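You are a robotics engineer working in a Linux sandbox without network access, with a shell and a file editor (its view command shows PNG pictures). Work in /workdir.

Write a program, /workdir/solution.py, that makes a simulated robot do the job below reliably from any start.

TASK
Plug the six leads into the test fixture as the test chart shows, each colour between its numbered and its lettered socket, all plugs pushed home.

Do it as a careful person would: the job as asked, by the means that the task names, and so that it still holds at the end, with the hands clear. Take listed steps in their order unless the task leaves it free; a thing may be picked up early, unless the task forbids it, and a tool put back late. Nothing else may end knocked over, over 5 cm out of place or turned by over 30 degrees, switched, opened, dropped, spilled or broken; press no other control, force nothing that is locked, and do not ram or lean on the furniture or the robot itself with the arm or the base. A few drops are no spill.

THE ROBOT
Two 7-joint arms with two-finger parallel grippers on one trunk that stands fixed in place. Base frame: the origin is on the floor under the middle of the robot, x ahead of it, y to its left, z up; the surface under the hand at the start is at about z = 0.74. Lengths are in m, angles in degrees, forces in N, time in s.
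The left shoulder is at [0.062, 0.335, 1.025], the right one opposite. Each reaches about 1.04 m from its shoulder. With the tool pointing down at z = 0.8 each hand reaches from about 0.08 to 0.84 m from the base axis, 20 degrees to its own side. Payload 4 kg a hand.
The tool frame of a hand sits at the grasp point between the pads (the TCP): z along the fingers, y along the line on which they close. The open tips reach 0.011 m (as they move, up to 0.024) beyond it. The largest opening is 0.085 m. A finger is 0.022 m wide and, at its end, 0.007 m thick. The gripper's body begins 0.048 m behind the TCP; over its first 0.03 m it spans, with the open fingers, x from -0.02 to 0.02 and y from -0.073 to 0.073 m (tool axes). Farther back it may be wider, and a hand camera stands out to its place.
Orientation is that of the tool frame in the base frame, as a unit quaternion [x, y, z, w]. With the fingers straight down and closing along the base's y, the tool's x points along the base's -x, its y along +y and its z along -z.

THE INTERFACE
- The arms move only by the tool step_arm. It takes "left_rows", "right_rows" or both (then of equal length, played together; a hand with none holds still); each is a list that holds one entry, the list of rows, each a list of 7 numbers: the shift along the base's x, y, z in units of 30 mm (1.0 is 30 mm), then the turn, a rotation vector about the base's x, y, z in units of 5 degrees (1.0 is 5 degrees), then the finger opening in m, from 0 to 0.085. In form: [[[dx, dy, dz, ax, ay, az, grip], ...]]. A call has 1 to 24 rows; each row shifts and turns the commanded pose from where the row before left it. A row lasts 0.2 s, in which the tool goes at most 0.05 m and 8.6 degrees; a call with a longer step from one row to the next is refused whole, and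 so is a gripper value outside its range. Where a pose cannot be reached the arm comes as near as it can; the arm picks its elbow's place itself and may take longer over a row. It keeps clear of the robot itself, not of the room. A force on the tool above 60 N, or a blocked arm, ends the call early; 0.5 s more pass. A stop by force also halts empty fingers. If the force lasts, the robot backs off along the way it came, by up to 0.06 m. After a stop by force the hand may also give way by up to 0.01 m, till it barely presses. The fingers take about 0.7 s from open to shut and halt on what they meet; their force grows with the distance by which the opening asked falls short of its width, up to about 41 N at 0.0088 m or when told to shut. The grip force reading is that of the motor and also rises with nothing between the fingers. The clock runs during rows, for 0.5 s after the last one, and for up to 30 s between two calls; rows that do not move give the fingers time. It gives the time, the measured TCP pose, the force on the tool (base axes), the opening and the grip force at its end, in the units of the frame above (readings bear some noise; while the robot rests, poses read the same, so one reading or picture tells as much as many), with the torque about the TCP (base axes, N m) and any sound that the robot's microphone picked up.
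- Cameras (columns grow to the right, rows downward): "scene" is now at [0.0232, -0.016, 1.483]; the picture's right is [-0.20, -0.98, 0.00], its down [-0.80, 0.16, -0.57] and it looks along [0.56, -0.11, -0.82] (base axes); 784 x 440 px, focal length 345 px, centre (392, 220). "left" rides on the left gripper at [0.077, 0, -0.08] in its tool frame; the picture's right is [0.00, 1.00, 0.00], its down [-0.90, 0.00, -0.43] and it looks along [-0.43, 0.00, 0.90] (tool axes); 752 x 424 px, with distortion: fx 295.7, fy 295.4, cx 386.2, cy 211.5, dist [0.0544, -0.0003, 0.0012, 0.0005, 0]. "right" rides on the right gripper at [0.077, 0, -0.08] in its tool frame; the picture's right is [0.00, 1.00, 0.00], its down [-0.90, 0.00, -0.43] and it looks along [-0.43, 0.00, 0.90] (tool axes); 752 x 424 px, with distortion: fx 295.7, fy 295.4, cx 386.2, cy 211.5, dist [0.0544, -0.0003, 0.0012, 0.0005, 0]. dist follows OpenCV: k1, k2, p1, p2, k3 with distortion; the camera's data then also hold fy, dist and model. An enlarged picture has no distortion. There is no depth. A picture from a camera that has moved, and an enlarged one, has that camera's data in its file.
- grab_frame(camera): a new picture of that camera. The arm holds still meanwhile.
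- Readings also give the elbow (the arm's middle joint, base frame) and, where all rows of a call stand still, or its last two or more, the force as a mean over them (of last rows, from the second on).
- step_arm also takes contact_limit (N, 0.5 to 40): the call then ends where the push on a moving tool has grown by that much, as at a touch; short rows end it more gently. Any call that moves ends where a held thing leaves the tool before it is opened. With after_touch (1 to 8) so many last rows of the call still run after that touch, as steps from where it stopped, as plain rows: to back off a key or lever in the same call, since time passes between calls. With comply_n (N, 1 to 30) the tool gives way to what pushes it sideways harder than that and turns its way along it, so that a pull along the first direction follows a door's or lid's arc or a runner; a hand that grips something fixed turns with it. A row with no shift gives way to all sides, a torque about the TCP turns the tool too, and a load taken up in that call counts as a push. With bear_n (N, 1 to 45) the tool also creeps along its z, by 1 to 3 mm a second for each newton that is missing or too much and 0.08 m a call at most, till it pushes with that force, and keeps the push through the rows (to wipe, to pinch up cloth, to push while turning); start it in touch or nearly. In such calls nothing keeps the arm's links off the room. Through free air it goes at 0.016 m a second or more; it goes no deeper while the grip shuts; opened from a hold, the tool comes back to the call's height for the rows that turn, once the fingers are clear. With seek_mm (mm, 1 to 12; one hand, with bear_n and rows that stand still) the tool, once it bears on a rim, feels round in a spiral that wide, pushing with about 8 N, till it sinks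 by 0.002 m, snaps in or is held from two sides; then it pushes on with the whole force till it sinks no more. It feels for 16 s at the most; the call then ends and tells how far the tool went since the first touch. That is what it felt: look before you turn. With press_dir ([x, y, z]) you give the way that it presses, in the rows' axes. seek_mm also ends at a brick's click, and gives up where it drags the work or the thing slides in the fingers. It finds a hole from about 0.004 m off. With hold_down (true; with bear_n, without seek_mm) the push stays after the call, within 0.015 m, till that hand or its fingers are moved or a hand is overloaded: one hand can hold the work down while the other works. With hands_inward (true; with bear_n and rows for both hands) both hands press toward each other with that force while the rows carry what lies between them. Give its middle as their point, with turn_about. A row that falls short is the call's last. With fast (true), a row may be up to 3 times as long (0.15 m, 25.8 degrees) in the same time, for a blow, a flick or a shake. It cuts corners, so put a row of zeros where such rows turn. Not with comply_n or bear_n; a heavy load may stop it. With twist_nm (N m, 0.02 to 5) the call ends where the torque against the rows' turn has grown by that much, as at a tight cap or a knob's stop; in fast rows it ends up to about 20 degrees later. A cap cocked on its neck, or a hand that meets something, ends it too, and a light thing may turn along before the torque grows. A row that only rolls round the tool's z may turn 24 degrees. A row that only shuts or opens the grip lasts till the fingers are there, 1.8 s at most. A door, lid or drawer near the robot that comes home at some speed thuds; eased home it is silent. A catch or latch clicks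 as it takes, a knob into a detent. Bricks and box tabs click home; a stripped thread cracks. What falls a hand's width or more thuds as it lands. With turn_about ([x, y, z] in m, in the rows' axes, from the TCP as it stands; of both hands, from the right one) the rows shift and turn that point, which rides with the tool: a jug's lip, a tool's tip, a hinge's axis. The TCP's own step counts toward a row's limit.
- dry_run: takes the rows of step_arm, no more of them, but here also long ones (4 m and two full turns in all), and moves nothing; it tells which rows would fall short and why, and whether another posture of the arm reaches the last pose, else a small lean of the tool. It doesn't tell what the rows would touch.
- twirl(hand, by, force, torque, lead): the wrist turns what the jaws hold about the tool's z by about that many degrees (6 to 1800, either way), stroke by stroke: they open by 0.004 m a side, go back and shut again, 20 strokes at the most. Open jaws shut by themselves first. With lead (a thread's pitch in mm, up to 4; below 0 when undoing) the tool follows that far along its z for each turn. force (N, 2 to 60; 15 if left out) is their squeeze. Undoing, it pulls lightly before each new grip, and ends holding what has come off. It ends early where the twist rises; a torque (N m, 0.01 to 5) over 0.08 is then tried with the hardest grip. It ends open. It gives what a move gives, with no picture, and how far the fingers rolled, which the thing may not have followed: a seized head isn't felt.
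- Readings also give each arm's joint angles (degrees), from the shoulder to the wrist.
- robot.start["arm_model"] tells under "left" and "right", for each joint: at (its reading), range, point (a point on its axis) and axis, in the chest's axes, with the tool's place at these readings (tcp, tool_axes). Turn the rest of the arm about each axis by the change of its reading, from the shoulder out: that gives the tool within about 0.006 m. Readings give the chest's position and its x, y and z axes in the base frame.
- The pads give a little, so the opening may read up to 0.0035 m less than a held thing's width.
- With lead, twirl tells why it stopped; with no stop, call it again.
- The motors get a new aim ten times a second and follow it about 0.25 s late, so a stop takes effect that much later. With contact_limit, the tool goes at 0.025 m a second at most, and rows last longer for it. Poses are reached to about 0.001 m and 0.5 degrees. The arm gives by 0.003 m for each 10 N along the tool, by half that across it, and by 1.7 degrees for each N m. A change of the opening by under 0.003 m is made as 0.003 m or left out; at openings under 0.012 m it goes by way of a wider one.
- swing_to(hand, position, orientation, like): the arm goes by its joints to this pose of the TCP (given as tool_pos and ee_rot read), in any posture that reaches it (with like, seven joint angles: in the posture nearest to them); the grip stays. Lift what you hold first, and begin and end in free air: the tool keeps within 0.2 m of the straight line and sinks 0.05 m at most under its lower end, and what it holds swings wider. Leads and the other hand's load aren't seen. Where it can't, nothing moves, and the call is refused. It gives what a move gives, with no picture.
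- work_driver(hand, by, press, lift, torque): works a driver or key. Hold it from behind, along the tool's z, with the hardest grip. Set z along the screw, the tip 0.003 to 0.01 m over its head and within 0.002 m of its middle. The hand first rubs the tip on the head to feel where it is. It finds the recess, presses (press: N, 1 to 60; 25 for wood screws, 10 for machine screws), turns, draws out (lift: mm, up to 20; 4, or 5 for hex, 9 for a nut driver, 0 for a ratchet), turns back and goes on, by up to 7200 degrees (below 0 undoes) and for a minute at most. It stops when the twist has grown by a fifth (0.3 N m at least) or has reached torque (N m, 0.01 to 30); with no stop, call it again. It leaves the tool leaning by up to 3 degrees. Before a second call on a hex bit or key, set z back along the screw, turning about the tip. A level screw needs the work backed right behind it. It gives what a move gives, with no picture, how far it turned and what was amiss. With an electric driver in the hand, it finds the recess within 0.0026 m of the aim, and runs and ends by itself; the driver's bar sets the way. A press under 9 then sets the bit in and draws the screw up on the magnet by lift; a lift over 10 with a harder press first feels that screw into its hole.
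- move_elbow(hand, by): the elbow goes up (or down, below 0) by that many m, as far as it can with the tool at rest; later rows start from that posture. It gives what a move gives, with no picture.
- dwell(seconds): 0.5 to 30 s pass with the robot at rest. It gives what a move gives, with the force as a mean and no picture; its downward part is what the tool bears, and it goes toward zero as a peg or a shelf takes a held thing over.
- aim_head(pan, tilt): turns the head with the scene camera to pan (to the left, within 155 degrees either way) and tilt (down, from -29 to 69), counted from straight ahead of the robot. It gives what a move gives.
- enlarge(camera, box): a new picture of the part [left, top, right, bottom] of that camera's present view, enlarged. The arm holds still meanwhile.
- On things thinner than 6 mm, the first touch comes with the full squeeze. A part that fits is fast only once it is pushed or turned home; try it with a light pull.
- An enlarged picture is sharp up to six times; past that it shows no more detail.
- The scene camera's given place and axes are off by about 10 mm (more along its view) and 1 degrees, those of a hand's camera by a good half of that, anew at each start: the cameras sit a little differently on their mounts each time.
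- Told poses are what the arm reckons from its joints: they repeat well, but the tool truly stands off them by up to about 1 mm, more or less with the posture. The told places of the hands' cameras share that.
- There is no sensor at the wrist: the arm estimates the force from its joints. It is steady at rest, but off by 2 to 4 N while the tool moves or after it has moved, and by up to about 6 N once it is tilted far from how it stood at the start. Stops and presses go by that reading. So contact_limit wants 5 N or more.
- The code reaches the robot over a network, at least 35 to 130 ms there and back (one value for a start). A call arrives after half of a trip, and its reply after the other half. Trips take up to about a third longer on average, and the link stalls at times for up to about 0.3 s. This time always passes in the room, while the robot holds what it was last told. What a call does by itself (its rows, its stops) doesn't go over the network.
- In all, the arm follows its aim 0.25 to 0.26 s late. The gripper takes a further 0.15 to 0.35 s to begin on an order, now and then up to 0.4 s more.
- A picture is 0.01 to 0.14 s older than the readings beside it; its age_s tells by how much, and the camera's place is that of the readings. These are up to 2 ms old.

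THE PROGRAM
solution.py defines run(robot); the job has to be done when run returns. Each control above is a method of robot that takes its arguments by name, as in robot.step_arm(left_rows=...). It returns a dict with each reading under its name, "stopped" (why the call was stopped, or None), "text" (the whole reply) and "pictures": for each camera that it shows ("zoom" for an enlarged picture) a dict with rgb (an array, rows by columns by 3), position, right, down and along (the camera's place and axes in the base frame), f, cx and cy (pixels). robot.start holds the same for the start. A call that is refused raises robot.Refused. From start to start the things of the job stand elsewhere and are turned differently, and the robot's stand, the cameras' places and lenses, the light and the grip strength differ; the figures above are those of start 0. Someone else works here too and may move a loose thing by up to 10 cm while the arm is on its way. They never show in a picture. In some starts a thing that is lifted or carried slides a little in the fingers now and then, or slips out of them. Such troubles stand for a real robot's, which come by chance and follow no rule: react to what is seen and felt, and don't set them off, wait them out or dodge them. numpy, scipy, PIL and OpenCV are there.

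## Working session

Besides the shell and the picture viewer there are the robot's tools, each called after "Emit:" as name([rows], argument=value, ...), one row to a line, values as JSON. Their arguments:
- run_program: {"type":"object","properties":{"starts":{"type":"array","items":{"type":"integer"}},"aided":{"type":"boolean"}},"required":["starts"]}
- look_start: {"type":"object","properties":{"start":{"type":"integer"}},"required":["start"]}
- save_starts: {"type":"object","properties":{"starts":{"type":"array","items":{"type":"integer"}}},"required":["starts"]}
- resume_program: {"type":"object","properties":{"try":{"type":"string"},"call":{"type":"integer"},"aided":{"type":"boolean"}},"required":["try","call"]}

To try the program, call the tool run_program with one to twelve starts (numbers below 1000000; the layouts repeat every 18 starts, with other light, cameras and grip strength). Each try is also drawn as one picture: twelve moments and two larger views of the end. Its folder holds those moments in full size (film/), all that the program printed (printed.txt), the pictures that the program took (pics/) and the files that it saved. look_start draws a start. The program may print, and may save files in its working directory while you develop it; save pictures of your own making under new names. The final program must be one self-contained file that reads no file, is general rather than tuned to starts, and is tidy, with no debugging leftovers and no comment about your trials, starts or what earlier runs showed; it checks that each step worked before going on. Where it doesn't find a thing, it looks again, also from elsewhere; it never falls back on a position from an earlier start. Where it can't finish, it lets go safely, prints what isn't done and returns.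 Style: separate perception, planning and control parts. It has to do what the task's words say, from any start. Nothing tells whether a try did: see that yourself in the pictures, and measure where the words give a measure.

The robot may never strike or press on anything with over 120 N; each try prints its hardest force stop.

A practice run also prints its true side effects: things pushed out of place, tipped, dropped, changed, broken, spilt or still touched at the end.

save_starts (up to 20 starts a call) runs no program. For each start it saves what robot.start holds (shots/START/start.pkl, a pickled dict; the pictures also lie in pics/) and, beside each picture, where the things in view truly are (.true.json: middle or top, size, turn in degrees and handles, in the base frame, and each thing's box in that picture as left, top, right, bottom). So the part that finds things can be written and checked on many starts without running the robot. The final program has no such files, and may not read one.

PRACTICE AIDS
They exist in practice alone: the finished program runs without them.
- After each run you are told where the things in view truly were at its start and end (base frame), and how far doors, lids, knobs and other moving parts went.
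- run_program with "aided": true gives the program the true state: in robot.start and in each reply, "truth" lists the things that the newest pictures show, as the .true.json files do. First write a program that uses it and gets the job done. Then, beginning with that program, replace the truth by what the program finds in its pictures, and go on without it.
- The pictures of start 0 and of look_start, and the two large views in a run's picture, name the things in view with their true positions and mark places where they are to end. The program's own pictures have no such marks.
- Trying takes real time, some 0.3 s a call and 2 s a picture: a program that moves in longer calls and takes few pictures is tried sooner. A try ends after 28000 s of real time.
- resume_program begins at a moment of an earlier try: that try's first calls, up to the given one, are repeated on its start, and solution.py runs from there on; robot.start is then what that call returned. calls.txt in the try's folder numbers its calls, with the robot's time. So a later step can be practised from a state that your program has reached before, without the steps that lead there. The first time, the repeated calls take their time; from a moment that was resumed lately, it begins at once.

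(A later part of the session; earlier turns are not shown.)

```bash
cd /workdir; cat src/55_grasp.py
```

```text
# ======================================================================================
# Planning: grasps and places
# ======================================================================================

TRAVEL_HEIGHT = 0.085  # of the finger tips over the bench: above the cords of seated plugs
SKIM_HEIGHT = 0.005  # lifted so far, a plug passes over cords that lie flat and under those that do not
OVER_THE_PLUG = 0.0135
CROSSING = 0.05  # a plug that passes its partner by more than this twists the lead into a loop
HAND_TIERS = np.array([  # height over the tips, extent ahead, behind, and to each side of the opening
    [0.000, 0.011, 0.011, 0.007], [0.009, 0.011, 0.011, 0.0125], [0.036, 0.011, 0.011, 0.020],
    [0.037, 0.0195, 0.0195, 0.022], [0.070, 0.020, 0.020, 0.058], [0.085, 0.022, 0.100, 0.060],
    [0.110, 0.040, 0.105, 0.060]])
SLANTS = [  # place along the plug, angle to it, pitch, roll, opening
    (-0.026, 0, 0, 10, 0.014), (-0.026, 0, 0, 19, 0.014), (-0.03, 30, 20, 8, 0.022), (-0.03, 45, 35, 0, 0.027),
    (-0.03, 45, 35, 10, 0.027), (-0.033, 55, 50, 0, 0.03), (-0.033, 55, 50, 18, 0.03)]


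@dataclass(frozen=True, eq=False)
class Grasp:
    pose: Frame
    opening: float  # on the way down
    widths: tuple  # between which the fingers should come to rest
    cost: float
    entry: tuple = (0.0, 0.0, 0.0)  # from where the fingers come in, brushing aside what they meet
    by_cord: bool = False

    @property
    def landing(self):
        return self.pose.shifted(self.entry)

    @property
    def ploughs(self):
        return 0 < self.entry[2] < OVER_THE_PLUG


def off_the_bench(grasp, bench_z):
    """A grasp's pose, drawn back along the fingers to keep their tips above the bench; for a cord they may graze it."""
    pose, half = grasp.pose, grasp.opening / 2 + FINGER_THICKNESS
    lowest = pose.outer(box_part((-FINGER_HALF_WIDTH, FINGER_HALF_WIDTH), (-half, half), (0,)))[:, 2].min()
    return pose.shifted(max(bench_z + 0.0005 * (not grasp.by_cord) - lowest, 0) / pose.axes[2, 2] * pose.axes[:, 2])


def grasp_at(plug, along, pitch, lift, gap, cost, turn=0.0):
    """A grasp `along` a plug's axis from the middle of its body, the tips `lift` over its underside."""
    on_body = along + FINGER_HALF_WIDTH > -BODY_HALF_LENGTH
    width, height = (BODY_WIDTH[plug.kind], 2 * BODY_HALF_HEIGHT)[::-1 if plug.on_edge else 1]
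    lean = wrap(2 * plug.frame.roll - 180 * plug.on_edge) / 2
    frame = replace(plug.frame, roll=np.clip(lean, -25, 25) * on_body)
    askew = np.radians(abs(lean - frame.roll))
    across = width * np.cos(askew) + height * np.sin(askew) if on_body else 0.009
    tips = np.array([along, 0.0, lift + FINGER_HALF_WIDTH * np.sin(np.radians(abs(pitch))) - height / 2])
    widths = (width - 0.002, width + 0.0015) if on_body else (0.001, 0.0105)
    return Grasp(frame.carry(Frame(tips, turn, pitch)), across + 2 * gap, widths, cost)


def plugging_grasps(plug):
    """Grasps that leave the fingers clear of the fixture when the plug is home."""
    def firm(pitch, back, lift):
        if plug.kind == TWO_PIN:
            return pitch < 15 or (pitch < 20 and back < 0.005) or back + lift < 0.002
        return back < 0.005 and (pitch < 5 or lift < 0.002 and pitch < 15 or back + lift < 0.002 and pitch < 20)

    return [grasp_at(plug, along - back, pitch, lift, gap, cost + 1200 * back + 1500 * lift - 1200 * gap)
            for (pitch, along, cost), back, lift, gap
            in product([(12, -0.005, 0), (19, -0.004, 2), (26, -0.003, 8), (3, -0.0095, 6)],
                       (0.0, 0.004, 0.0075), (0.001, 0.0045), (0.005, 0.0025)) if firm(pitch, back, lift)]


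def giving_grasps(plug):
    """Grasps on the front of a plug that stands on its edge; they leave the rest of it for the other hand."""
    return [grasp_at(plug, 0.014, pitch, lift, gap, 1000 * (abs(lift - 0.002) - gap), turn)
            for (pitch, turn), lift, gap in product([(-10, 0), (10, 180)], (0.002, 0.005), (0.005, 0.0025))]


def receiving_grasp(plug):
    return grasp_at(plug, -0.007, 12, 0.0, 0.007, 0.0)


def pressing_grasps(plug):
    """Grasps for a plug that is already set into its socket, where the fingers can reach right past it."""
    return [grasp_at(plug, -0.006, pitch, -0.004, 0.005, 0.0) for pitch in (12, 19, 26, 33)]


def shoulder_grasps(plug):
    """Grasps on the sleeve of a plug that is set into its socket; they push on the back of its body."""
    return [grasp_at(plug, -0.0275, pitch, 0.0015 - 0.00038 * pitch, 0.007, 0.0) for pitch in (5, 12, 19, 26)]


def shifting_grasps(plug):
    """Grasps that are good enough to move a plug about, by its body or its sleeve."""
    return [grasp_at(plug, along, pitch, lift, gap,
                     100 * abs(along + 0.003) + 0.1 * abs(pitch) + 1000 * (lift - gap) + turn / 30, turn)
            for along, pitch, lift, gap, turn in product((0.014, 0.006, -0.003, -0.016, -0.028),
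                                                         (0, 15, 30, -15), (0.0006, 0.0045), (0.005, 0.0025), (0, 180))
            if lift < 0.002 or pitch == 0]


def cord_grasps(cord, slants, gaps=(0.005, 0.0025)):
    """Grasps for drawing a plug along by its cord; the fingers cross the cord at these angles."""
    return [Grasp(Frame(frame.origin - 0.007 * UP, frame.yaw + slant + turn, pitch), 0.008 + 2 * gap + 0.0004 * abs(slant),
                  (0.001, 0.0055), 6 + index + 0.3 * pitch + 0.1 * abs(frame.pitch) + 0.2 * abs(slant) - 1000 * gap + turn / 30,
                  by_cord=True)
            for (index, frame), slant, pitch, gap, turn in product(enumerate(cord), slants, (0, 15), gaps, (0, 180))]


def slanting_grasps(plug):
    """Grasps behind a plug that lies along the fixture; the hand leans away from it, and may cross the cord at an angle."""
    return [Grasp(Frame(plug.frame.outer([along, 0, 0]) - 0.004 * UP, plug.frame.yaw + side * slant + turn, pitch, side * roll)
                  .carry(Frame(np.array([0.00018 * pitch, 0.0, 0.0]))), opening, (0.001, 0.0105), 12 + 0.3 * slant + 0.2 * pitch,
                  by_cord=True)
            for (along, slant, pitch, roll, opening), side, turn in product(SLANTS, (1, -1), (0, 180))]


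def snag_area(pose, opening, tops):
    """How many square mm of other things the fingers would pinch or, counted for less, come down on."""
    x, y, z = Frame(pose.origin, pose.yaw).inner(tops).T
    slope = np.tan(np.radians(pose.pitch))
    lean = np.minimum(z, 0.035) * slope
    met = ((np.abs(x + lean / 2) < FINGER_HALF_WIDTH + 0.001 + np.abs(lean) / 2) & (z > x * slope)
           & (np.abs(y) < opening / 2 + FINGER_THICKNESS + 0.001))
    trodden = (np.abs(y) > opening / 2 + 0.001) & (z < 0.004)
    return (met * np.where(trodden, 0.25, 1.0)).sum()


def hand_meets(pose, opening, points, margin=0.003):
    """How many of these points lie within the hand."""
    x, y, z = pose.inner(points).T
    ahead, behind, aside = (np.interp(z + margin, HAND_TIERS[:, 0], extent) + margin for extent in HAND_TIERS.T[1:])
    return ((z > -margin) & (x < ahead) & (x > -behind) & (np.abs(y) < opening / 2 + aside)).sum()


def shoved_inward(grasp, points):
    """How many of the points that ploughing fingers meet first would be pushed toward the plug instead of away from it."""
    x, y, _ = Frame(grasp.pose.origin, bearing(grasp.entry)).inner(points).T
    outward = np.abs(y) - grasp.opening / 2 - FINGER_THICKNESS / 2
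    met = (x > -FINGER_HALF_WIDTH) & (x < np.hypot(*grasp.entry[:2])) & (np.abs(outward) < FINGER_THICKNESS / 2 + 0.001)
    return (met & (x > x[met].max(initial=-1.0) - 0.004) & (outward < 0.001)).sum()


def hindrance(grasp, clutter):
    """The snag area of a grasp, with the way in that it takes."""
    def descent(pose, tops):
        return snag_area(pose, grasp.opening, tops) + 4 * hand_meets(pose, grasp.opening, clutter.solids, 0.0)

    landing = descent(grasp.landing, clutter.tops)
    if not any(grasp.entry):
        return landing
    low = clutter.tops[clutter.tops[:, 2] < grasp.landing.origin[2] + 0.011]
    if not grasp.ploughs:
        return landing + descent(grasp.pose, low)
    brushed = sum(descent(grasp.pose.shifted(t * np.array(grasp.entry)), clutter.tops) for t in (0.0, 0.5))
    return landing + 0.025 * brushed + 3 * shoved_inward(grasp, clutter.solids) + shoved_inward(grasp, low)


def entries(grasp):
    """A grasp as reached from any side over the plug's top, or low along the plug so that the fingers plough their way."""
    high = [(shift + OVER_THE_PLUG * UP, 8) for shift in level_shifts((0.012, 0.024, 0.036), 8)]
    low = [(axes(grasp.pose.yaw) @ shift + 0.001 * UP, 10) for shift in level_shifts((0.014, 0.024, 0.034, 0.044), 2)
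           if grasp.widths[0] > 2 * CORD_RADIUS]
    return [replace(grasp, entry=tuple(entry), cost=grasp.cost + cost + 200 * np.hypot(*entry[:2])) for entry, cost in high + low]


def level_shifts(lengths, count):
    return [length * axes(yaw)[:, 0] for length in lengths for yaw in np.arange(count) * 360 / count]


class Planner:
    """Decides which hand takes a plug, how, and where to."""

    def __init__(self, reach, fixture, chart, seated):
        self.reach, self.fixture, self.chart, self.seated = reach, fixture, chart, seated
        self.bench = bench_frame(fixture)

    def raised(self, pose, height=TRAVEL_HEIGHT):
        return replace(pose, origin=np.r_[pose.origin[:2], self.bench.origin[2] + height])

    def seat(self, name, x=HOME_X):
        """A plug's frame in line with its socket, within the fixture's frame."""
        return Frame(np.array([x, SOCKET_Y[self.chart[name]], 0.0]))

    def set_in(self, name, fixture):
        """A plug as it stands in its socket before it is pushed home."""
        return Plug(*name, fixture.carry(self.seat(name, PROUD_X)))

    def showing_pose(self, hand, name):
        """A pose before a plug's socket in which the hand's camera has the mat behind the plug."""
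        poses = [self.raised(self.fixture.carry(replace(self.seat(name, x), pitch=pitch)))
                 for x, pitch in ((-0.145, 0.0), (-0.18, 4.0), (-0.22, 9.0))]
        return next((pose for pose in poses if self.reach[hand].allows(pose)), poses[-1])

    def obstacles(self):
        """Points of the fixture and of the seated plugs, with the space under them."""
        ys = np.arange(-FIXTURE_HALF_WIDTH - 0.02, FIXTURE_HALF_WIDTH + 0.021, 0.006)
        parts = [box_part((0.0,), ys, np.arange(0.0, FIXTURE_HEIGHT + 0.005, 0.008)),
                 box_part(np.arange(0.0, FIXTURE_DEPTH, 0.015), ys[::3], (0.06, FIXTURE_HEIGHT + 0.005))]
        parts += [box_part(np.arange(-0.032, 0, 0.008), self.seat(name).origin[1] + np.array([-0.009, 0.0, 0.009]),
                           np.arange(0.002, 0.06, 0.008)) for name in self.seated]
        return self.bench.outer(np.vstack(parts))

    def workable(self, hand, grasps):
        """Those of the grasps that a hand can come down to, with the wrist wound as it has to be."""
        reach, obstacles = self.reach[hand], self.obstacles()
        for grasp in grasps:
            grasp = replace(grasp, pose=reach.wound(off_the_bench(grasp, self.bench.origin[2])))
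            if (reach.allows(grasp.pose, self.raised(grasp.pose), self.raised(grasp.landing))
                    and not any(hand_meets(pose, grasp.opening, obstacles) for pose in (grasp.pose, grasp.landing))):
                yield grasp

    def meeting(self, hand):
        """Where a plug changes hands: its frame as if it lay flat in this hand, which leans to its own side."""
        return self.bench.carry(Frame(np.array([-0.13, 0.0, 0.15]), roll=-45.0 * SIDE[hand]))

    def giving_pose(self, hand, held):
        return self.reach[hand].wound(self.meeting(hand).carry(replace(held.frame, roll=0.0).inverse))

    def taking_grasp(self, hand, name):
        grasp = receiving_grasp(Plug(*name, Frame(np.zeros(3))))
        return replace(grasp, pose=self.meeting(hand).carry(grasp.pose))

    def ways_in(self, hand, plug, grasps=None):
        """The grasps with which a hand can take a plug to its socket or, if it stands on its edge, to the other hand."""
        set_in = self.set_in(plug.name, self.fixture)
        if plug.on_edge and not any(self.ways_in(OTHER[hand], set_in, [receiving_grasp(set_in)])):
            return
        for grasp in self.workable(hand, grasps or (giving_grasps if plug.on_edge else plugging_grasps)(plug)):
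            held = as_held(plug, grasp.pose)
            home = self.fixture.carry(self.seat(plug.name)).carry(held.frame.inverse)
            goals = [self.giving_pose(hand, held)] if plug.on_edge else [home.shifted(0.02 * self.fixture.axes[:, 0]), self.raised(home)]
            if abs(grasp.pose.yaw - goals[0].yaw) < 185 and self.reach[hand].allows(*goals):
                yield grasp

    def ways_to_shift(self, hand, plug, clutter):
        """The grasps with which a hand can move a plug; dearer if the wrist is wound too far to turn it toward the fixture."""
        upright = [replace(grasp, cost=grasp.cost + 15 * (abs(grasp.pose.yaw - wrap(plug.frame.yaw)) > 270))
                   for grasp in self.workable(hand, shifting_grasps(plug))]
        if self.cramped(hand, plug):
            return upright + list(self.workable(hand, cord_grasps(clutter.cord, (0, 20, -20, 40, -40)) + slanting_grasps(plug)))
        return upright + list(self.workable(hand, cord_grasps(clutter.cord, (0,))))

    def cramped(self, hand, plug):
        """Whether the fixture leaves a hand few ways to take a plug."""
        return self.fixture.inner(plug.frame.origin)[0] > -0.1 and len(list(self.workable(hand, shifting_grasps(plug)))) < 20

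    def hands_for(self, plug, only_shifting=False):
        """The hands that can do something with a plug: those that can plug it in, else those best placed to shift it."""
        def strain(hand, *frames):
            return sum(np.linalg.norm(self.reach[hand].span(frame)) for frame in frames)

        able = [hand for hand in HANDS if not only_shifting and any(self.ways_in(hand, plug))]
        if able:
            return sorted(able, key=lambda hand: strain(hand, plug.frame, self.fixture.carry(self.seat(plug.name))))
        level = Frame(plug.frame.origin, plug.frame.yaw)
        strains = {hand: strain(hand, level) + abs(self.reach[hand].wound(level).yaw) / 600
                   for hand in HANDS if any(self.workable(hand, shifting_grasps(plug)))}
        strains = strains or {hand: 0.6 * strain(hand, Frame(level.outer([-0.08, 0, 0]))) for hand in HANDS}
        return [hand for hand in sorted(strains, key=strains.get) if strains[hand] < min(strains.values()) + 0.15]

    def freest(self, hand, grasps, clutter, tried):
        """The grasp that other things hinder least and that is unlike those `tried` in vain; None if there is none."""
        def trouble(grasp):
            alike = sum(np.linalg.norm([grasp.pose.origin - old.pose.origin, grasp.landing.origin - old.landing.origin]) < 0.012
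                        for old in tried)
            ploughs_again = grasp.ploughs and any(old.ploughs for old in tried[-2:])
            return grasp.cost + hindrance(grasp, clutter) + 12 * alike + 100 * ploughs_again

        grasps = list(grasps)
        if all(trouble(grasp) > grasp.cost + 5 for grasp in grasps):
            grasps += [entering for grasp in grasps for entering in entries(grasp)]
        return next(self.workable(hand, sorted(grasps, key=trouble)), None)

    def way_out(self, hand, plug, grasp, clutter, to_stay):
        """Where the hand skims with a gripped plug: from under other cords and, if it is to stay there, well clear of all."""
        skimming = replace(grasp, pose=grasp.pose.shifted(SKIM_HEIGHT * UP), entry=(0.0, 0.0, 0.0))
        over = clutter.tops[clutter.tops[:, 2] > plug.frame.origin[2] + 0.004]
        ahead = axes(bearing(plug.frame.origin - grasp.pose.origin) if grasp.by_cord else plug.frame.yaw)[:, 0]
        room = 0.08 + 0.02 * (ahead @ self.fixture.axes[:, 1]) ** 2  # that the hand needs before the fixture

        def depth(shift):
            return self.fixture.inner(plug.frame.origin + shift)[0]

        def possible(shift):
            back_the_way_in = shift @ grasp.entry >= 0.7 * np.linalg.norm(shift) * np.hypot(*grasp.entry[:2])
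            return depth(shift) <= max(depth(0.0), -0.05) and (shift @ ahead <= 0 if grasp.by_cord else back_the_way_in)

        def trouble(shift):
            x, y, _ = Frame(plug.frame.origin + shift, plug.frame.yaw).inner(clutter.tops if to_stay else over).T
            near = ramp(np.abs(x + 0.003), 0.036, 0.016) * ramp(np.abs(y), 0.036 if to_stay else 0.016, 0.008)
            brushed = np.mean([snag_area(skimming.pose.shifted(t * shift), grasp.widths[1], over) for t in (0.3, 0.65, 1.0)])
            return near.sum() + brushed + 600 * np.linalg.norm(shift + 0.015 * ahead) + 5000 * to_stay * max(depth(shift) + room, 0)

        shifts = filter(possible, level_shifts(np.arange(0.025 if to_stay else 0.005, 0.07, 0.01), 16))
        ends = (replace(skimming, pose=skimming.pose.shifted(shift)) for shift in sorted(shifts, key=trouble))
        return next(self.workable(hand, ends), skimming).pose

    def tug(self, plug, clutter, tried):
        """The hand and the grasp with which a plug is drawn along by its cord."""
        for hand in sorted(HANDS, key=lambda hand: np.linalg.norm(self.reach[hand].span(plug.frame))):
            grasp = self.freest(hand, self.workable(hand, cord_grasps(clutter.cord, (0, 20, -20), (0.005,))), clutter, tried)
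            if grasp:
                return hand, grasp
        raise Setback("there is no way to take it")

    def haul(self, name, layout):
        """The hand, the grasp and the path with which a cord is lifted off the bench's edge and laid along it."""
        grasps = [Grasp(frame.shifted(-BODY_HALF_HEIGHT * UP), 0.03, (0.001, 0.0105), 0.0) for frame in layout.overhang(name[0])]
        for hand in sorted(HANDS, key=lambda hand: SIDE[hand] * self.seat(name).origin[1]):
            for grasp, (inward, turn) in product(self.workable(hand, grasps), ((0.09, 90), (0.15, 90), (0.15, 0))):
                y = self.bench.inner(grasp.pose.origin)[1]
                path = [self.bench.carry(Frame(np.array([layout.mat_edge + inward, y + SIDE[hand] * aside, z]), SIDE[hand] * turn))
                        for aside, z in ((-0.03, 0.2), (0.07, 0.02))]
                if self.reach[hand].allows(*path):
                    return hand, grasp, path
        raise Setback("there is no way to take it")

    def overlap(self, plug, places):
        """How far a plug at these places would lie on the wrong side of its partner's socket."""
        own, other = (self.seat(name).origin[1] for name in (plug.name, plug.partner))
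        return (self.fixture.inner(places)[..., 1] - other) * np.sign(other - own)

    def in_the_way(self, plug, layout):
        """Whether a plug's partner would have to cross it, and there is room to lay it out of the way."""
        if self.overlap(plug, plug.frame.origin) < CROSSING:
            return False
        place = next(self.resting_places(plug, layout)).origin
        return self.overlap(plug, place) < 0 and layout.room_at(plug.colour, [[place]]).item() > 0.02

    def other_end(self, plug, layout):
        """Where the other end of a plug's lead is; as far as that is not known, beside the plug."""
        if plug.partner in self.seated:
            return self.fixture.outer(self.seat(plug.partner).origin)
        return layout.plugs.get(plug.partner, plug).frame.origin

    def resting_places(self, plug, layout, least_move=0.0):
        """Frames for laying a plug down, the freest and nearest first, each heading as the cord will trail there."""
        places = self.bench.outer(box_part(np.arange(layout.mat_edge + 0.05, -0.085, 0.01), np.arange(-0.42, 0.42, 0.01),
                                           (BODY_HALF_HEIGHT,)))
        other = self.other_end(plug, layout)
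        bend = layout.bend(plug, other)
        moves, apart, to_go = (np.linalg.norm((places - point)[:, :2], axis=1) for point
                               in (plug.frame.origin, other, self.fixture.outer(self.seat(plug.name, -0.11).origin)))
        kink = wrap(plug.frame.yaw - bearing(plug.frame.origin - bend))
        headings = bearing((places - bend).T) + kink * np.exp(-moves / 0.1)
        room = layout.room_at(plug.colour, np.linspace(places, bend, 28)[:-3])
        cost = (moves + 5 * np.maximum(least_move - moves, 0) + 0.3 * to_go - 15 * np.minimum(room[0], 0.04)
                + np.linspace(0.15, 0.06, len(room)) @ ramp(room, 0.012, 0.0)
                + 3 * np.maximum(apart - 0.75 * CORD_LENGTH, 0) + 10 * np.maximum(0.06 - apart, 0)
                + 10 * np.maximum(self.overlap(plug, places) + 0.07, 0))
        return (Frame(places[index], headings[index]) for index in np.argsort(cost))

    def resting_pose(self, hand, plug, grasp, places, tip_over):
        """The hand pose that lays a held plug on the first of these places from which it can be plugged in.

        A plug that stands on its edge is rolled by `tip_over`, so that it falls flat unless its cord twists it back.
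        """
        def layings(place):
            for most in (80, 60, 40, 20, 0):
                laid = Frame(place.origin, self.fixture.yaw + np.clip(wrap(place.yaw - self.fixture.yaw), -most, most))
                pose = replace(laid, roll=(90 + tip_over) * plug.on_edge).carry(hold)
                for laying in self.workable(hand, [replace(grasp, pose=pose, entry=(0.0, 0.0, 0.0))]):
                    if abs(laying.pose.yaw - grasp.pose.yaw - (laid.yaw - wrap(plug.frame.yaw))) < 90:
                        yield laid, laying.pose

        hold, places = plug.frame.relate(grasp.pose), list(places)
        for spring_back, choices, headings in ((0.7, places, 1), (0.1, places[:500:5], 5)):
            for place in choices:
                for laid, pose in islice(layings(place), headings):
                    yaw = laid.yaw + spring_back * wrap(place.yaw - laid.yaw)
                    if all(self.surely_pluggable(replace(plug, frame=replace(laid, yaw=yaw, roll=roll)))
                           for roll in {0.0, 90.0 * plug.on_edge}):
                        return pose
        return next((pose for place in places for _, pose in layings(place)), None)

    def surely_pluggable(self, plug):
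        """Whether a plug could be plugged in from here even if its cord pulled it aside a little."""
        def pluggable(hand, stray):
            return any(self.ways_in(hand, stray, None if stray.on_edge else [grasp_at(stray, -0.005, 19, 0.001, 0.005, 0)]))

        level = replace(plug.frame, roll=0.0)
        strays = [replace(plug, frame=level.carry(Frame(np.array([0.0, y, 0.0]), 500 * y, 0.0, plug.frame.roll))) for y in (-0.025, 0.025)]
        return any(all(pluggable(hand, stray) for stray in strays) for hand in HANDS)
```

View /workdir/dev/a.png

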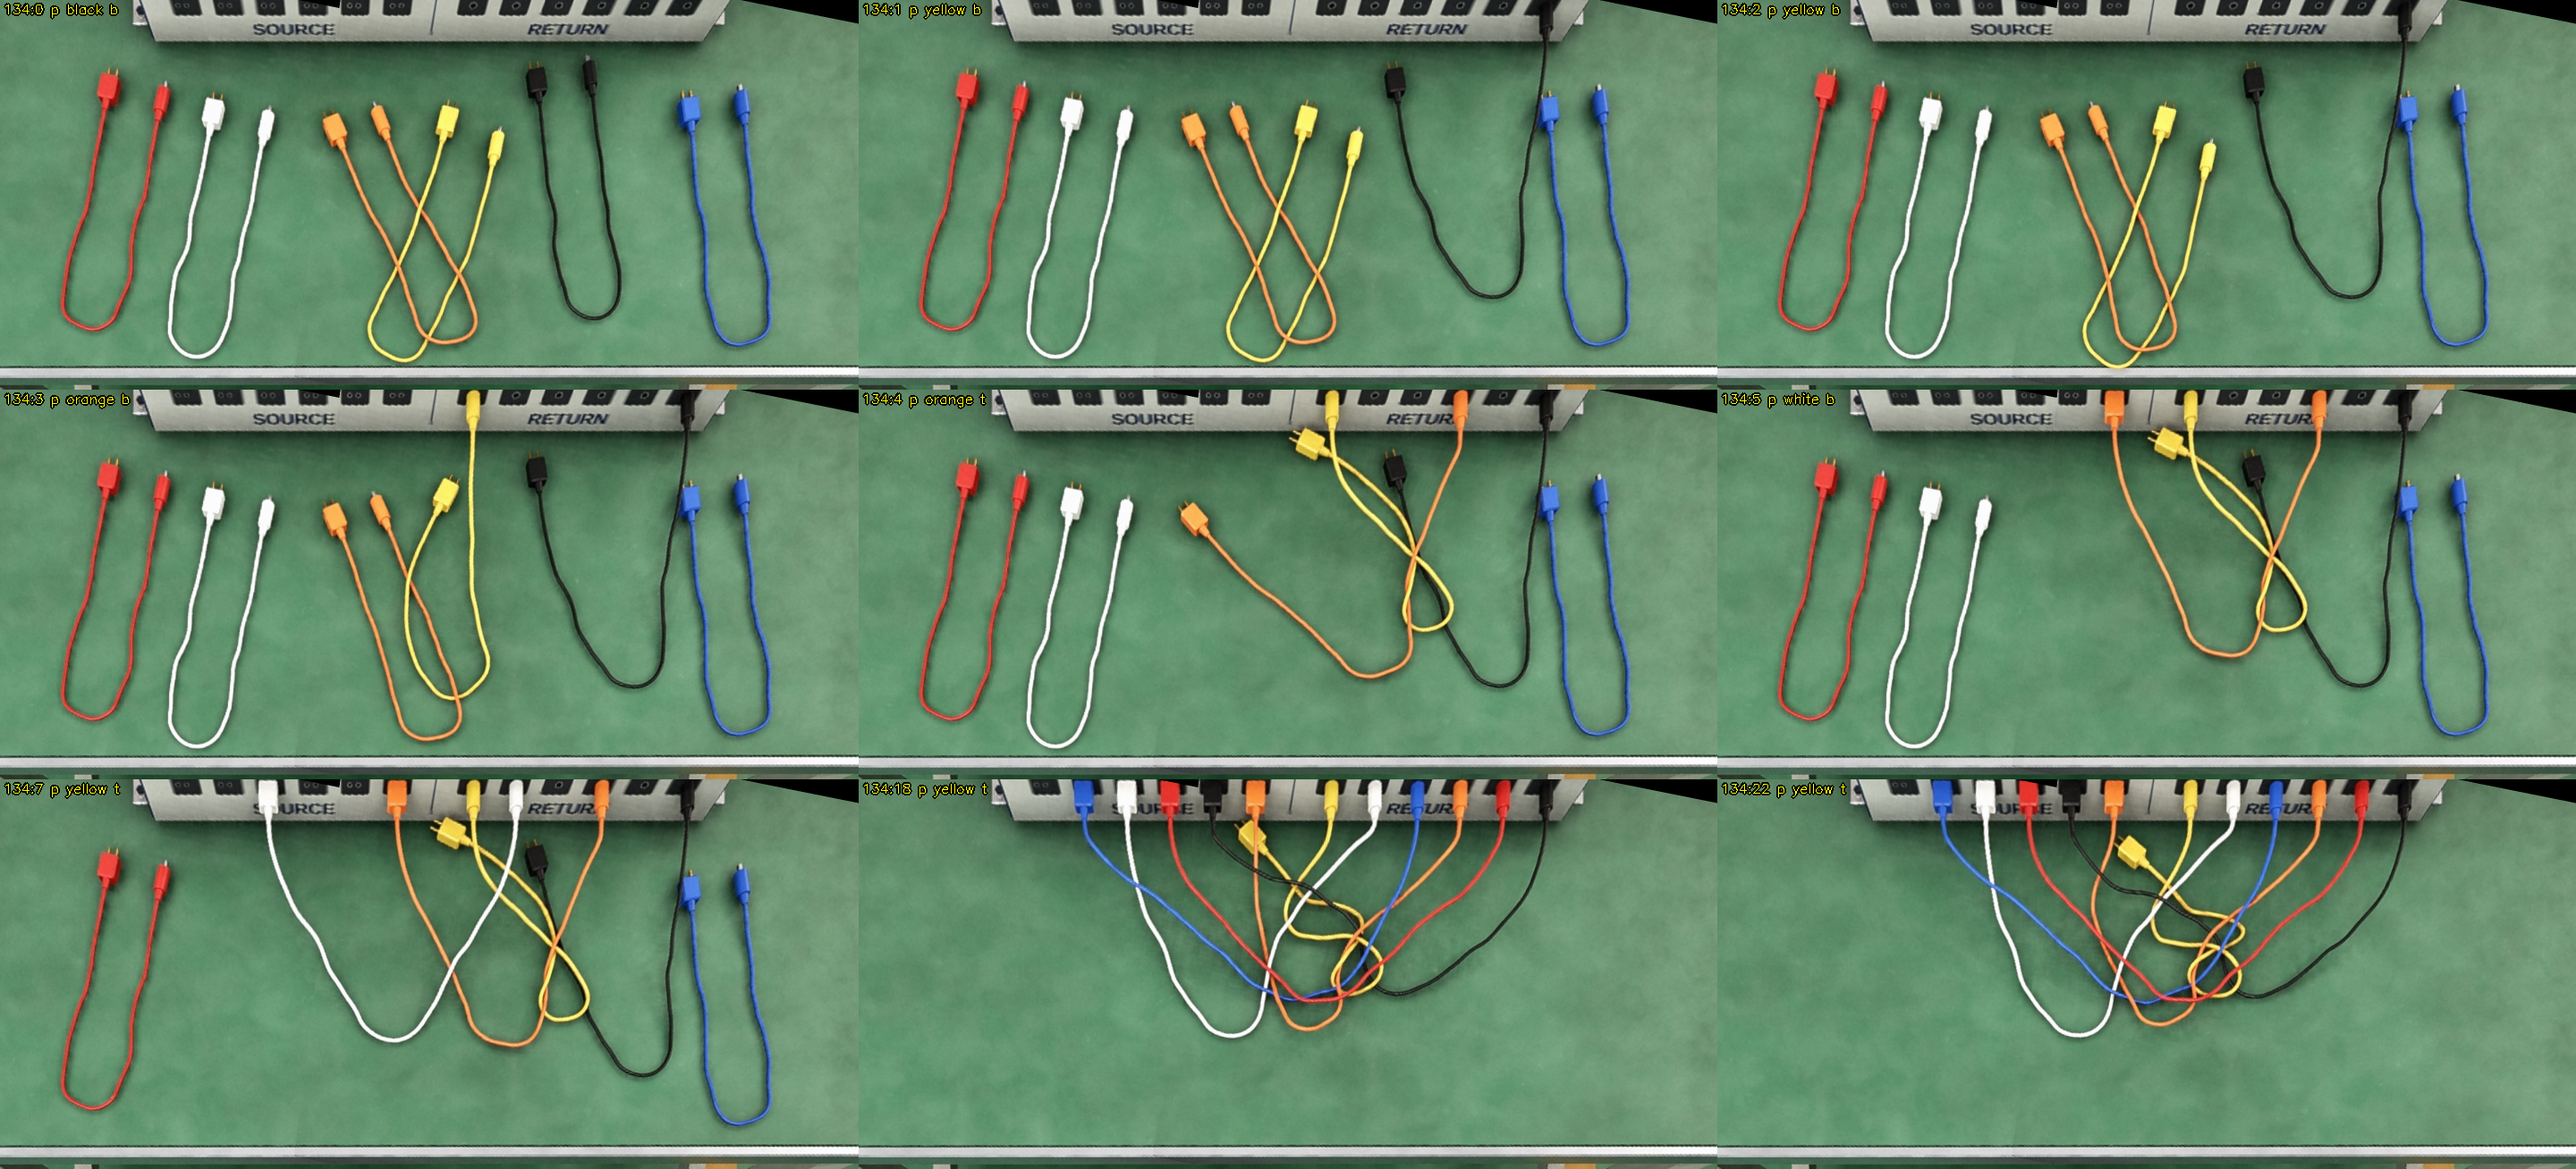

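```bash
cd /workdir; for r in $(ls runs | awk -F_start '{ if ($2 % 18 == 8) print $0 }'); do echo -n "$r  "; python3 dev/turns.py ${r%%_*} 2>/dev/null | grep "^${r##*start}:" | cut -c1-330; echo; done; cat src/57_order.py; cat src/45_bench.py
```

```text
009_start8  8: 0.kB:ek+ 1.kT:e+ 2.wB:e+ 3.wT:e+ 4.bT:ek+ 5.bB:e+ 6.rB:e+ 7.rT:e+ 8.yT:eR!itf 9.oB:eR 10.yT:eR!iws 11.yB:ek-R!fts<Fe> 12.kB:eR!iwt 13.kB:eR!iwt 14.kB:eR!iwt 15.oB:!fcb 16.oT:!wti 17.oB:!fcb 18.yT:eR!iws 19.oT:e!dos<5e>? 20.yB:e!ihm? 21.oT:e!dos? 22.kB:!fcb? 23.yT:e+? 24.yB:!fcb? 25.yB:!fcb? 26.yB:!fcb? 27.kB:!fcb? 28.oB:!fcb?

014_start8  8: 0.wT:k+ yT yB 3.kB:k+ 4.oB:k+ oT kT 7.wB:e+ bB 9.bT:-P+ rT rB

020_start44  44: 0.kB:k+ yT yB oB oT kT wB 7.wT:se wT 9.rB:AR rT rB 12.bT:AR 13.bB:!itf bB bT

025_start62  62: kB yB oB oT wB wT 6.yT:!tti 7.yT:!tti 8.rB:AR rT 10.yT:!tti kT rB 13.bT:AR 14.yT:!tti bB bT 17.yT:!tti 18.yT:!tti 19.yT:!tti 20.yT:!tti 21.yT:!tti 22.yT:!tti 23.yT:!tti 24.yT:!tti 25.yT:!tti 26.yT:!tti 27.yT:!tti 28.yT:!tti 29.yT:!tti 30.yT:!tti 31.yT:!tti 32.yT:!tti

026_start62  62: 0.yT:!tti 1.yT:se~~R~~!lhb 2.yT:se 3.yT:se 4.yT:s 5.yT:s 6.yT:R 7.yT:p-30k+

027_start80  80: kB yB oT 3.oB:e+ wB wT 6.yT:R 7.yT:p-11k+ kT 9.bT:AR bB bT 12.rB:AR rT rB

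027_start98  98: yB oT kB 3.oB:e+ wB wT 6.yT:R 7.yT:p-23+ kT 9.rB:AR rT rB 12.bT:AR bB bT

028_start116  
033_start134  134: kB 1.yB:T yB oB oT wB wT 7.yT:es 8.yT:es 9.yT:s 10.yT:!dos 11.rB:AR rT kT 14.bT:AR bB rB bT 18.yT:s~~ 19.yT:s 20.yT:es 21.yT:s 22.yT:!t0m 23.yT:!t0m 24.yT:!t0m 25.yT:G!dos 26.yT:s 27.yT:!t0m 28.yT:es 29.yT:s 30.yT:!t0m 31.yT:!t0m



# ======================================================================================
# Planning: the order of the plugs
# ======================================================================================

STRAIGHT_OUT = 0.05  # how far a seated plug's cord runs straight from the face


def cord_course(ends, seated, bend):
    """How a cord will run, seen from above: as a V with its tip near `bend`. Gives points along each half."""
    roots = ends - np.outer(seated, (STRAIGHT_OUT, 0))
    half = (roots[0] - roots[1]) / 2 + 1e-6
    focus = np.linalg.norm(half)
    arm = max((CORD_LENGTH - STRAIGHT_OUT * sum(seated)) / 2 + BODY_HALF_LENGTH, focus)
    turn = np.linspace(0, 2 * np.pi, 72, endpoint=False)[:, None]
    tips = roots.mean(0) + (arm * np.cos(turn) * half + np.sqrt(arm ** 2 - focus ** 2) * np.sin(turn) * half[::-1] * (-1, 1)) / focus
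    tip = tips[np.argmin(tips[:, 0] if all(seated) else np.linalg.norm(tips - bend, axis=1))]
    return np.array([np.vstack([np.linspace(end, root, 5), np.linspace(root, tip, 30)]) for end, root in zip(ends, roots)])


def least_gap(these, those):
    return np.linalg.norm(these.reshape(-1, 1, 2) - those.reshape(-1, 2), axis=-1).min()


def cover(place, course):
    """How much a cord hinders the fingers at a place; less so near its socket, where it still hangs high."""
    lying = course[course[..., 0] < -0.09]
    return sum(2.0 * ramp(least_gap(place, part), 0.04, 0.012) for part in (course, lying) if part.size)


class Order:
    """Weighs all orders of the loose plugs by how much the cords would cover and drag one another."""

    def __init__(self, planner, layout):
        plugs = layout.plugs
        self.loose = frozenset(plugs)
        self.sockets = {name: planner.seat(name, 0.0).origin[:2] for name in planner.chart}
        self.places = {name: planner.bench.inner(plug.frame.origin)[:2] for name, plug in plugs.items()}
        self.bends = {name: planner.bench.inner(layout.bend(plug, planner.other_end(plug, layout)))[:2]
                      for name, plug in plugs.items()}
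        self.course, self.clash, self.remainder = (cache(part) for part in (self.course, self.clash, self.remainder))

    def course(self, colour, loose):
        """The course of a lead of which the plugs `loose` are still to do."""
        ends = [(colour, kind) for kind in KINDS]
        bend = np.mean([self.bends[name] for name in ends if name in self.bends] or [(0, 0)], axis=0)
        return cord_course(np.array([(self.places if name in loose else self.sockets)[name] for name in ends]),
                           [name not in loose for name in ends], bend)

    def clash(self, name, own_loose, colour, loose):
        """The trouble that plugging in `name` has with the lead of one colour."""
        place, socket, end = self.places[name], self.sockets[name], KINDS.index(name[1])
        cord, course = self.course(name[0], own_loose)[end], self.course(colour, loose)
        others = [self.places[other] for other in loose if other != name]
        travel, anchored = abs(socket[1] - place[1]), len(own_loose) == 1
        partner = name[0], KINDS[1 - end]
        side = np.sign(self.sockets[partner][1] - socket[1])
        twisted = 0.0 if anchored else ramp((socket[1] - self.places[partner][1]) * side, 0.0, 1.5 * CROSSING)
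        if colour == name[0] and anchored:
            return cover(place, course[1 - end]) * ramp((place[1] - self.sockets[partner][1]) * side, 1.5 * CROSSING, 0.0)
        if colour == name[0]:
            return 1.5 * twisted + 5.0 * ramp(np.linalg.norm(socket - others[0]), 0.65 * CORD_LENGTH, 0.85 * CORD_LENGTH)
        crossing = least_gap(cord, course) < 0.008
        trouble = 0.3 * sum((other[1] - place[1]) * (other[1] - socket[1]) < 0 for other in others)
        trouble += 5.0 * crossing * len(others) * travel
        if loose:
            laid_aside = socket + (-0.56 * CORD_LENGTH, 0.08 * side)  # where the partner is to wait
            trouble += twisted ** 2 * (0.2 + 3.0 * ramp(least_gap(laid_aside, course), 0.08, 0.04))
        if len(loose) < 2:
            trouble += cover(place, course) + crossing * (0.06 + travel) * (2 if anchored else 6)
        if not anchored:
            trouble += 2.0 * sum(least_gap(other, cord) < 0.02 for other in others)
            hooked = ramp(least_gap(self.course(name[0], own_loose), course), 0.05, 0.02)  # draws loose ends together
            trouble += 35.0 * hooked * bool(loose) * max(travel - 0.17, 0.0)
        return trouble

    def trouble(self, name, loose=None):
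        """The least trouble with which the loose plugs can be plugged in, beginning with this one."""
        loose = loose or self.loose
        leads = {colour: tuple((colour, kind) for kind in KINDS if (colour, kind) in loose) for colour in COLOURS}
        return sum(self.clash(name, leads[name[0]], *lead) for lead in leads.items()) + self.remainder(loose - {name})

    def remainder(self, loose):
        return min((self.trouble(name, loose) for name in loose), default=0.0)


# ======================================================================================
# Perception: what lies round the plugs
# ======================================================================================

def thick_part(mask, cells):
    return cv2.morphologyEx(np.uint8(mask), cv2.MORPH_OPEN, cv2.getStructuringElement(cv2.MORPH_ELLIPSE, (cells, cells)))


@dataclass(frozen=True, eq=False)
class Clutter:
    """What lies near a plug, as a point for each square mm."""
    tops: np.ndarray  # of everything
    solids: np.ndarray  # the tops of other plugs, which do not give way under a finger
    cord: list  # frames along the plug's own cord, which is no part of the rest


def trace_cord(sights, plug, bench_z, length):
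    """Frames along a plug's cord, 1 cm apart and heading toward the plug, as far as the sights show it."""
    index = COLOURS.index(plug.colour)
    images = [cv2.GaussianBlur(sight.shares[..., index] - 0.5 * sight.shares[..., MAT], (0, 0),
                               0.001 * sight.view.scale_at(plug.frame.origin)) for sight in sights]

    def evidence(points):
        pixels = [sight.view.project(points) for sight in sights]
        return np.mean([look_up(image, at) * sight.view.shows(at) for sight, image, at in zip(sights, images, pixels)], axis=0)

    paths, scores = plug.frame.outer([[[-BODY_HALF_LENGTH, 0, 0], [SLEEVE_END, 0, 0]]]), np.zeros(1)
    swerves = box_part(*[(-0.007, -0.0035, -0.0013, 0.0, 0.0013, 0.0035, 0.007)] * 3)
    for _ in range(round(length / 0.01)):
        ways = paths[:, -1:] - paths[:, -2:-1] + swerves
        ends = paths[:, -1:] + 0.01 * ways / np.linalg.norm(ways, axis=-1, keepdims=True)
        ends[..., 2] = ends[..., 2].clip(bench_z + CORD_RADIUS)
        totals = scores[:, None] + evidence(ends) + evidence((ends + paths[:, -1:]) / 2) - 12000 * (swerves ** 2).sum(1)
        kept = np.unravel_index(np.argsort(-totals, axis=None)[:200], totals.shape)
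        paths, scores = np.concatenate([paths[kept[0]], ends[kept][:, None]], axis=1), totals[kept]
    path, seen = paths[0], evidence(paths[:1])[0] > 0.4
    frames = []
    for step in range(2, len(path) - 1):
        if not seen[step - 2:step + 1].any():
            break
        way = path[step - 1] - path[step + 1]
        frames += [Frame(path[step], bearing(way), bearing((np.hypot(*way[:2]), way[2])))] * int(seen[step])
    return frames


def find_clutter(sights, plug, bench_z, radius):
    """Whatever lies near a plug, as far as the sights agree on it."""
    sheet = Sheet.square(Frame(np.r_[plug.frame.origin[:2], bench_z]), radius, 0.001)
    points, cord = sheet.points(), trace_cord(sights, plug, bench_z, radius)
    beliefs = []  # of each pixel: 0 for the mat, 1 for a thing, between them where it can't be told
    covers = []  # the pixels in which another lead hides the plug
    for sight in sights:
        def draw(frames, parts):
            return fill_hulls(sight.blank.shape, [sight.view.project(frame.outer(part)) for frame, part in product(frames, parts)])

        def foreign(colours):
            return thick_part(sum(sight.shares[..., COLOURS.index(colour)] for colour in colours if colour != plug.colour) > 0.7, 5)

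        own = draw([plug.frame], [BODY[plug.kind], SLEEVE, *PINS[plug.kind]])
        own |= ((draw([plug.frame], [round_part((SLEEVE_END, 0.004), (-0.04, 0.008))])
                 | draw(cord, [round_part((-0.013, 0.006), (0.013, 0.006))]))
                & grow(sight.shares[..., COLOURS.index(plug.colour)] > 0.5, 2))
        body = grow(draw([plug.frame], [BODY[plug.kind], SLEEVE]), 3)
        beside = foreign(COLOURS if plug.colour in HUES else HUES) > grow(draw([plug.frame], PINS[plug.kind]), 3) | body
        beliefs.append(np.float32(np.where(sight.blank | (grow(own, 3) > beside), 0.5, sight.shares[..., MAT] < 0.5)))
        covers.append(body & foreign(HUES))

    def filled(height):
        pixels = [sight.view.project(points + height * UP) for sight in sights]
        votes = np.array([np.where(sight.view.shows(at), look_up(belief, at), 0.5)
                          for sight, belief, at in zip(sights, beliefs, pixels)])
        return thick_part((votes.min(0) > 0.25) & (votes.mean(0) > 0.74), 3)

    def surveyed(place):
        around = place + box_part((-0.02, 0.02), (-0.02, 0.02), (0.0, 0.015))
        shown = sum(sight.view.shows(sight.view.project(around)).all() for sight in sights)
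        return shown > 1 and np.linalg.norm(place - plug.frame.origin) < radius - 0.012

    low, bodies = filled(CORD_RADIUS), filled(BODY_HALF_HEIGHT)
    solid = bodies & grow(thick_part(bodies, 9), 2)
    flat_cords = grow(low > grow(thick_part(low, 11), 2), 1)
    for sight, belief, covered in zip(sights, beliefs, covers):
        belief[look_up(flat_cords, sheet.cell(sight.view.ground(bench_z + CORD_RADIUS))) > 0] *= 0.5
        other_half = thick_part((belief == 1) & (sight.shares[..., COLOURS.index(plug.colour)] > 0.7), 5)
        belief[other_half > 0] = 1.3  # of the same lead, which does not stand out where it runs over the plug
        belief[thick_part(covered, 5) > 0] = 1
    top = 2 * CORD_RADIUS * low
    for height in np.arange(0.006, 0.062, 0.003):
        top[filled(height) > 0] = height + CORD_RADIUS
    return Clutter((points + top[..., None] * UP)[top > 0], points[solid > 0] + 2 * BODY_HALF_HEIGHT * UP,
                   [frame for frame in cord if surveyed(frame.origin)])


def find_mat_edge(sight, fixture):
    """How far toward the robot the mat reaches, as an x of the fixture's frame."""
    sheet = Sheet(bench_frame(fixture), (-0.6, -0.15), (-0.4, 0.4), 0.002)
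    seen = sight.view.shows(sight.view.project(sheet.points()))
    bare = sight.at(sheet.points())[..., MAT].sum(1) <= 0.4 * seen.sum(1)
    return -0.146 - sheet.step * np.r_[bare, True].argmax()


class Layout:
    """Where the wanted plugs lie on the bench, and where there is room. `mirages` are finds that close looks did not bear out."""

    def __init__(self, sights, fixture, mat_edge, wanted, mirages=()):
        self.mat_edge, self.wanted, self.mirages = mat_edge, wanted, mirages
        self.sheet = Sheet(bench_frame(fixture, BODY_HALF_HEIGHT), (mat_edge - 0.03, 0.03), (-0.56, 0.56), 0.001)
        shares = np.max([sight.at(self.sheet.points()) for sight in sights], axis=0)
        self.taken, self.blank = shares[..., MAT] < 0.6, shares.sum(-1) < 0.3
        self.colours = cv2.GaussianBlur(shares, (0, 0), 1.6)[..., :MAT].argmax(-1)
        self.plugs = {}
        self.add_plugs(sights)

    @property
    def missing(self):
        return sorted(self.wanted - set(self.plugs))

    def add_plugs(self, sights):
        def alike(plug, others):
            return [other.colour for other in others if np.linalg.norm(plug.frame.origin - other.frame.origin) < 0.012]

        known, missing = list(self.plugs.values()), self.missing
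        for colour in {colour for colour, _ in missing}:
            spotted = [plug for sight in sights for plug in spot_plugs(sight, self.sheet, colour)
                       if not alike(plug, known) and alike(plug, self.mirages).count(colour) < 1 + 4 * plug.quality]
            for plug in best_ends(spotted, [kind for kind in KINDS if (colour, kind) in missing]):
                self.plugs[plug.name] = plug

    def lead(self, colour):
        return self.taken & ~self.blank & (self.colours == COLOURS.index(colour))

    def all_but(self, colour):
        return thick_part(self.taken > grow(self.lead(colour), 2), 2) > 0

    def room_at(self, colour, places):
        """How far each of a table of places is from everything but the lead of this colour."""
        return look_up(np.float32(ndimage.distance_transform_edt(~self.all_but(colour)) * self.sheet.step), self.sheet.cell(places))

    def bend(self, plug, other_end):
        """Where a plug's cord turns back: the visible part that is furthest from both ends."""
        _, parts, stats, _ = cv2.connectedComponentsWithStats(thick_part(self.lead(plug.colour), 2))
        points = np.vstack([plug.frame.outer([-0.08, 0, 0]), self.sheet.points()[(parts > 0) & (stats[parts, 4] > 150)]])
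        lengths = np.linalg.norm(points - plug.frame.origin, axis=1) + np.linalg.norm(points - other_end, axis=1)
        return points[np.argmax(lengths * (lengths < CORD_LENGTH + 0.06))]

    def follow(self, colour, start):
        """Frames along a cord, about 1 cm apart, going on from the frame `start`; none unless the cord runs there."""
        cord, frames = self.sheet.points()[thick_part(self.lead(colour), 2) > 0], [start]
        while len(frames) < 13:
            x, y, _ = frames[-1].inner(cord).T
            misses = np.where(x > 0.006, np.hypot(0.6 * (x - 0.01), y), np.inf)
            if not (misses < 0.018).any():
                break
            here = cord[np.linalg.norm(cord - cord[misses.argmin()], axis=1) < 0.005].mean(0)
            frames.append(Frame(here, bearing(here - frames[-1].origin)))
        return frames[2:]

    def clutter(self, plug):
        """What lies round a plug and its cord, without the heights, which one camera does not show."""
        points = self.sheet.points()[self.all_but(plug.colour)]
        cord = self.follow(plug.colour, Frame(plug.frame.outer([SLEEVE_END, 0, 0]), plug.frame.yaw + 180))
        return Clutter(points[np.linalg.norm(points - plug.frame.origin, axis=1) < 0.18], points[:0],
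                       [replace(frame, yaw=wrap(frame.yaw + 180)) for frame in cord])

    def overhang(self, colour):
        """Frames along a cord that runs off the mat's near edge, heading inward; none if it does not."""
        points = self.sheet.points()
        inside = self.sheet.frame.inner(points)[..., 0] - self.mat_edge
        count, parts = cv2.connectedComponents(thick_part(self.lead(colour), 2))
        for part in range(1, count):
            cord, depths = points[parts == part], inside[parts == part]
            if depths.min() < 0.008 and depths.max() > 0.025:
                return self.follow(colour, Frame(cord[depths.argmin()], self.sheet.frame.yaw))
        return []


EMPTY, PROUD, HOME = "empty", "proud", "home"


def standing_out(view, unused, fixture, socket):
    """By how much a plug stands out further than one that is home, going by its outline against the `unused` fixture."""
    y, kind = SOCKET_Y[socket], TWO_PIN if socket in NUMBERS else BARREL
    sheet = Sheet(fixture, (-0.046, 0.012), (y - 0.018, y + 0.018), 0.0004)

    def cover(x, parts):
        plug = fixture.carry(Frame(np.array([x, y, 0.0])))
        return fill_hulls(sheet.shape, [sheet.cell(view.cast(plug.outer(part), fixture.origin[2])) for part in parts]) > 0

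    now, before = (sheet.paint(v)[0] for v in (view, unused))
    colour = np.median(now[cover(PROUD_X, [BODY[kind]])], axis=0)
    unlike_panel, unlike_plug, contrast = (ramp(np.abs(one - other).max(-1), 0.0, 0.4 * before.max())
                                           for one, other in ((now, before), (now, colour), (before, colour)))
    evidence = (unlike_panel - unlike_plug) * (contrast > 0.6)
    return max(np.arange(-0.002, 0.01, 0.0005), key=lambda out: evidence[cover(HOME_X - out, plug_parts(kind))].sum())


def socket_state(view, unused, fixture, socket):
    """Whether a socket holds a plug and how deep, by how it differs from a view of it `unused`."""
    y, half = SOCKET_Y[socket], 0.007 if socket in NUMBERS else 0.004
    back = Sheet(fixture, (-0.025, -0.016), (y - 0.005, y + 0.005), 0.001)
    now, before = (back.paint(v)[0] for v in (view, unused))
    covered = (np.abs(now - before).max(-1) > 0.25 * before.max()).mean()
    rims = Sheet(replace(fixture, pitch=90.0), (-0.001, 0.003), (y - half, y + half), 0.0005)
    now, before = (rims.paint(v)[0].mean(-1).ravel() for v in (view, unused))
    if np.corrcoef(now, before)[0, 1] > 0.5 and now.mean() < 1.8 * before.mean():
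        return PROUD if covered > 0.55 else EMPTY
    if covered <= 0.4:
        return EMPTY
    return PROUD if standing_out(view, unused, fixture, socket) > 0.0037 else HOME
```

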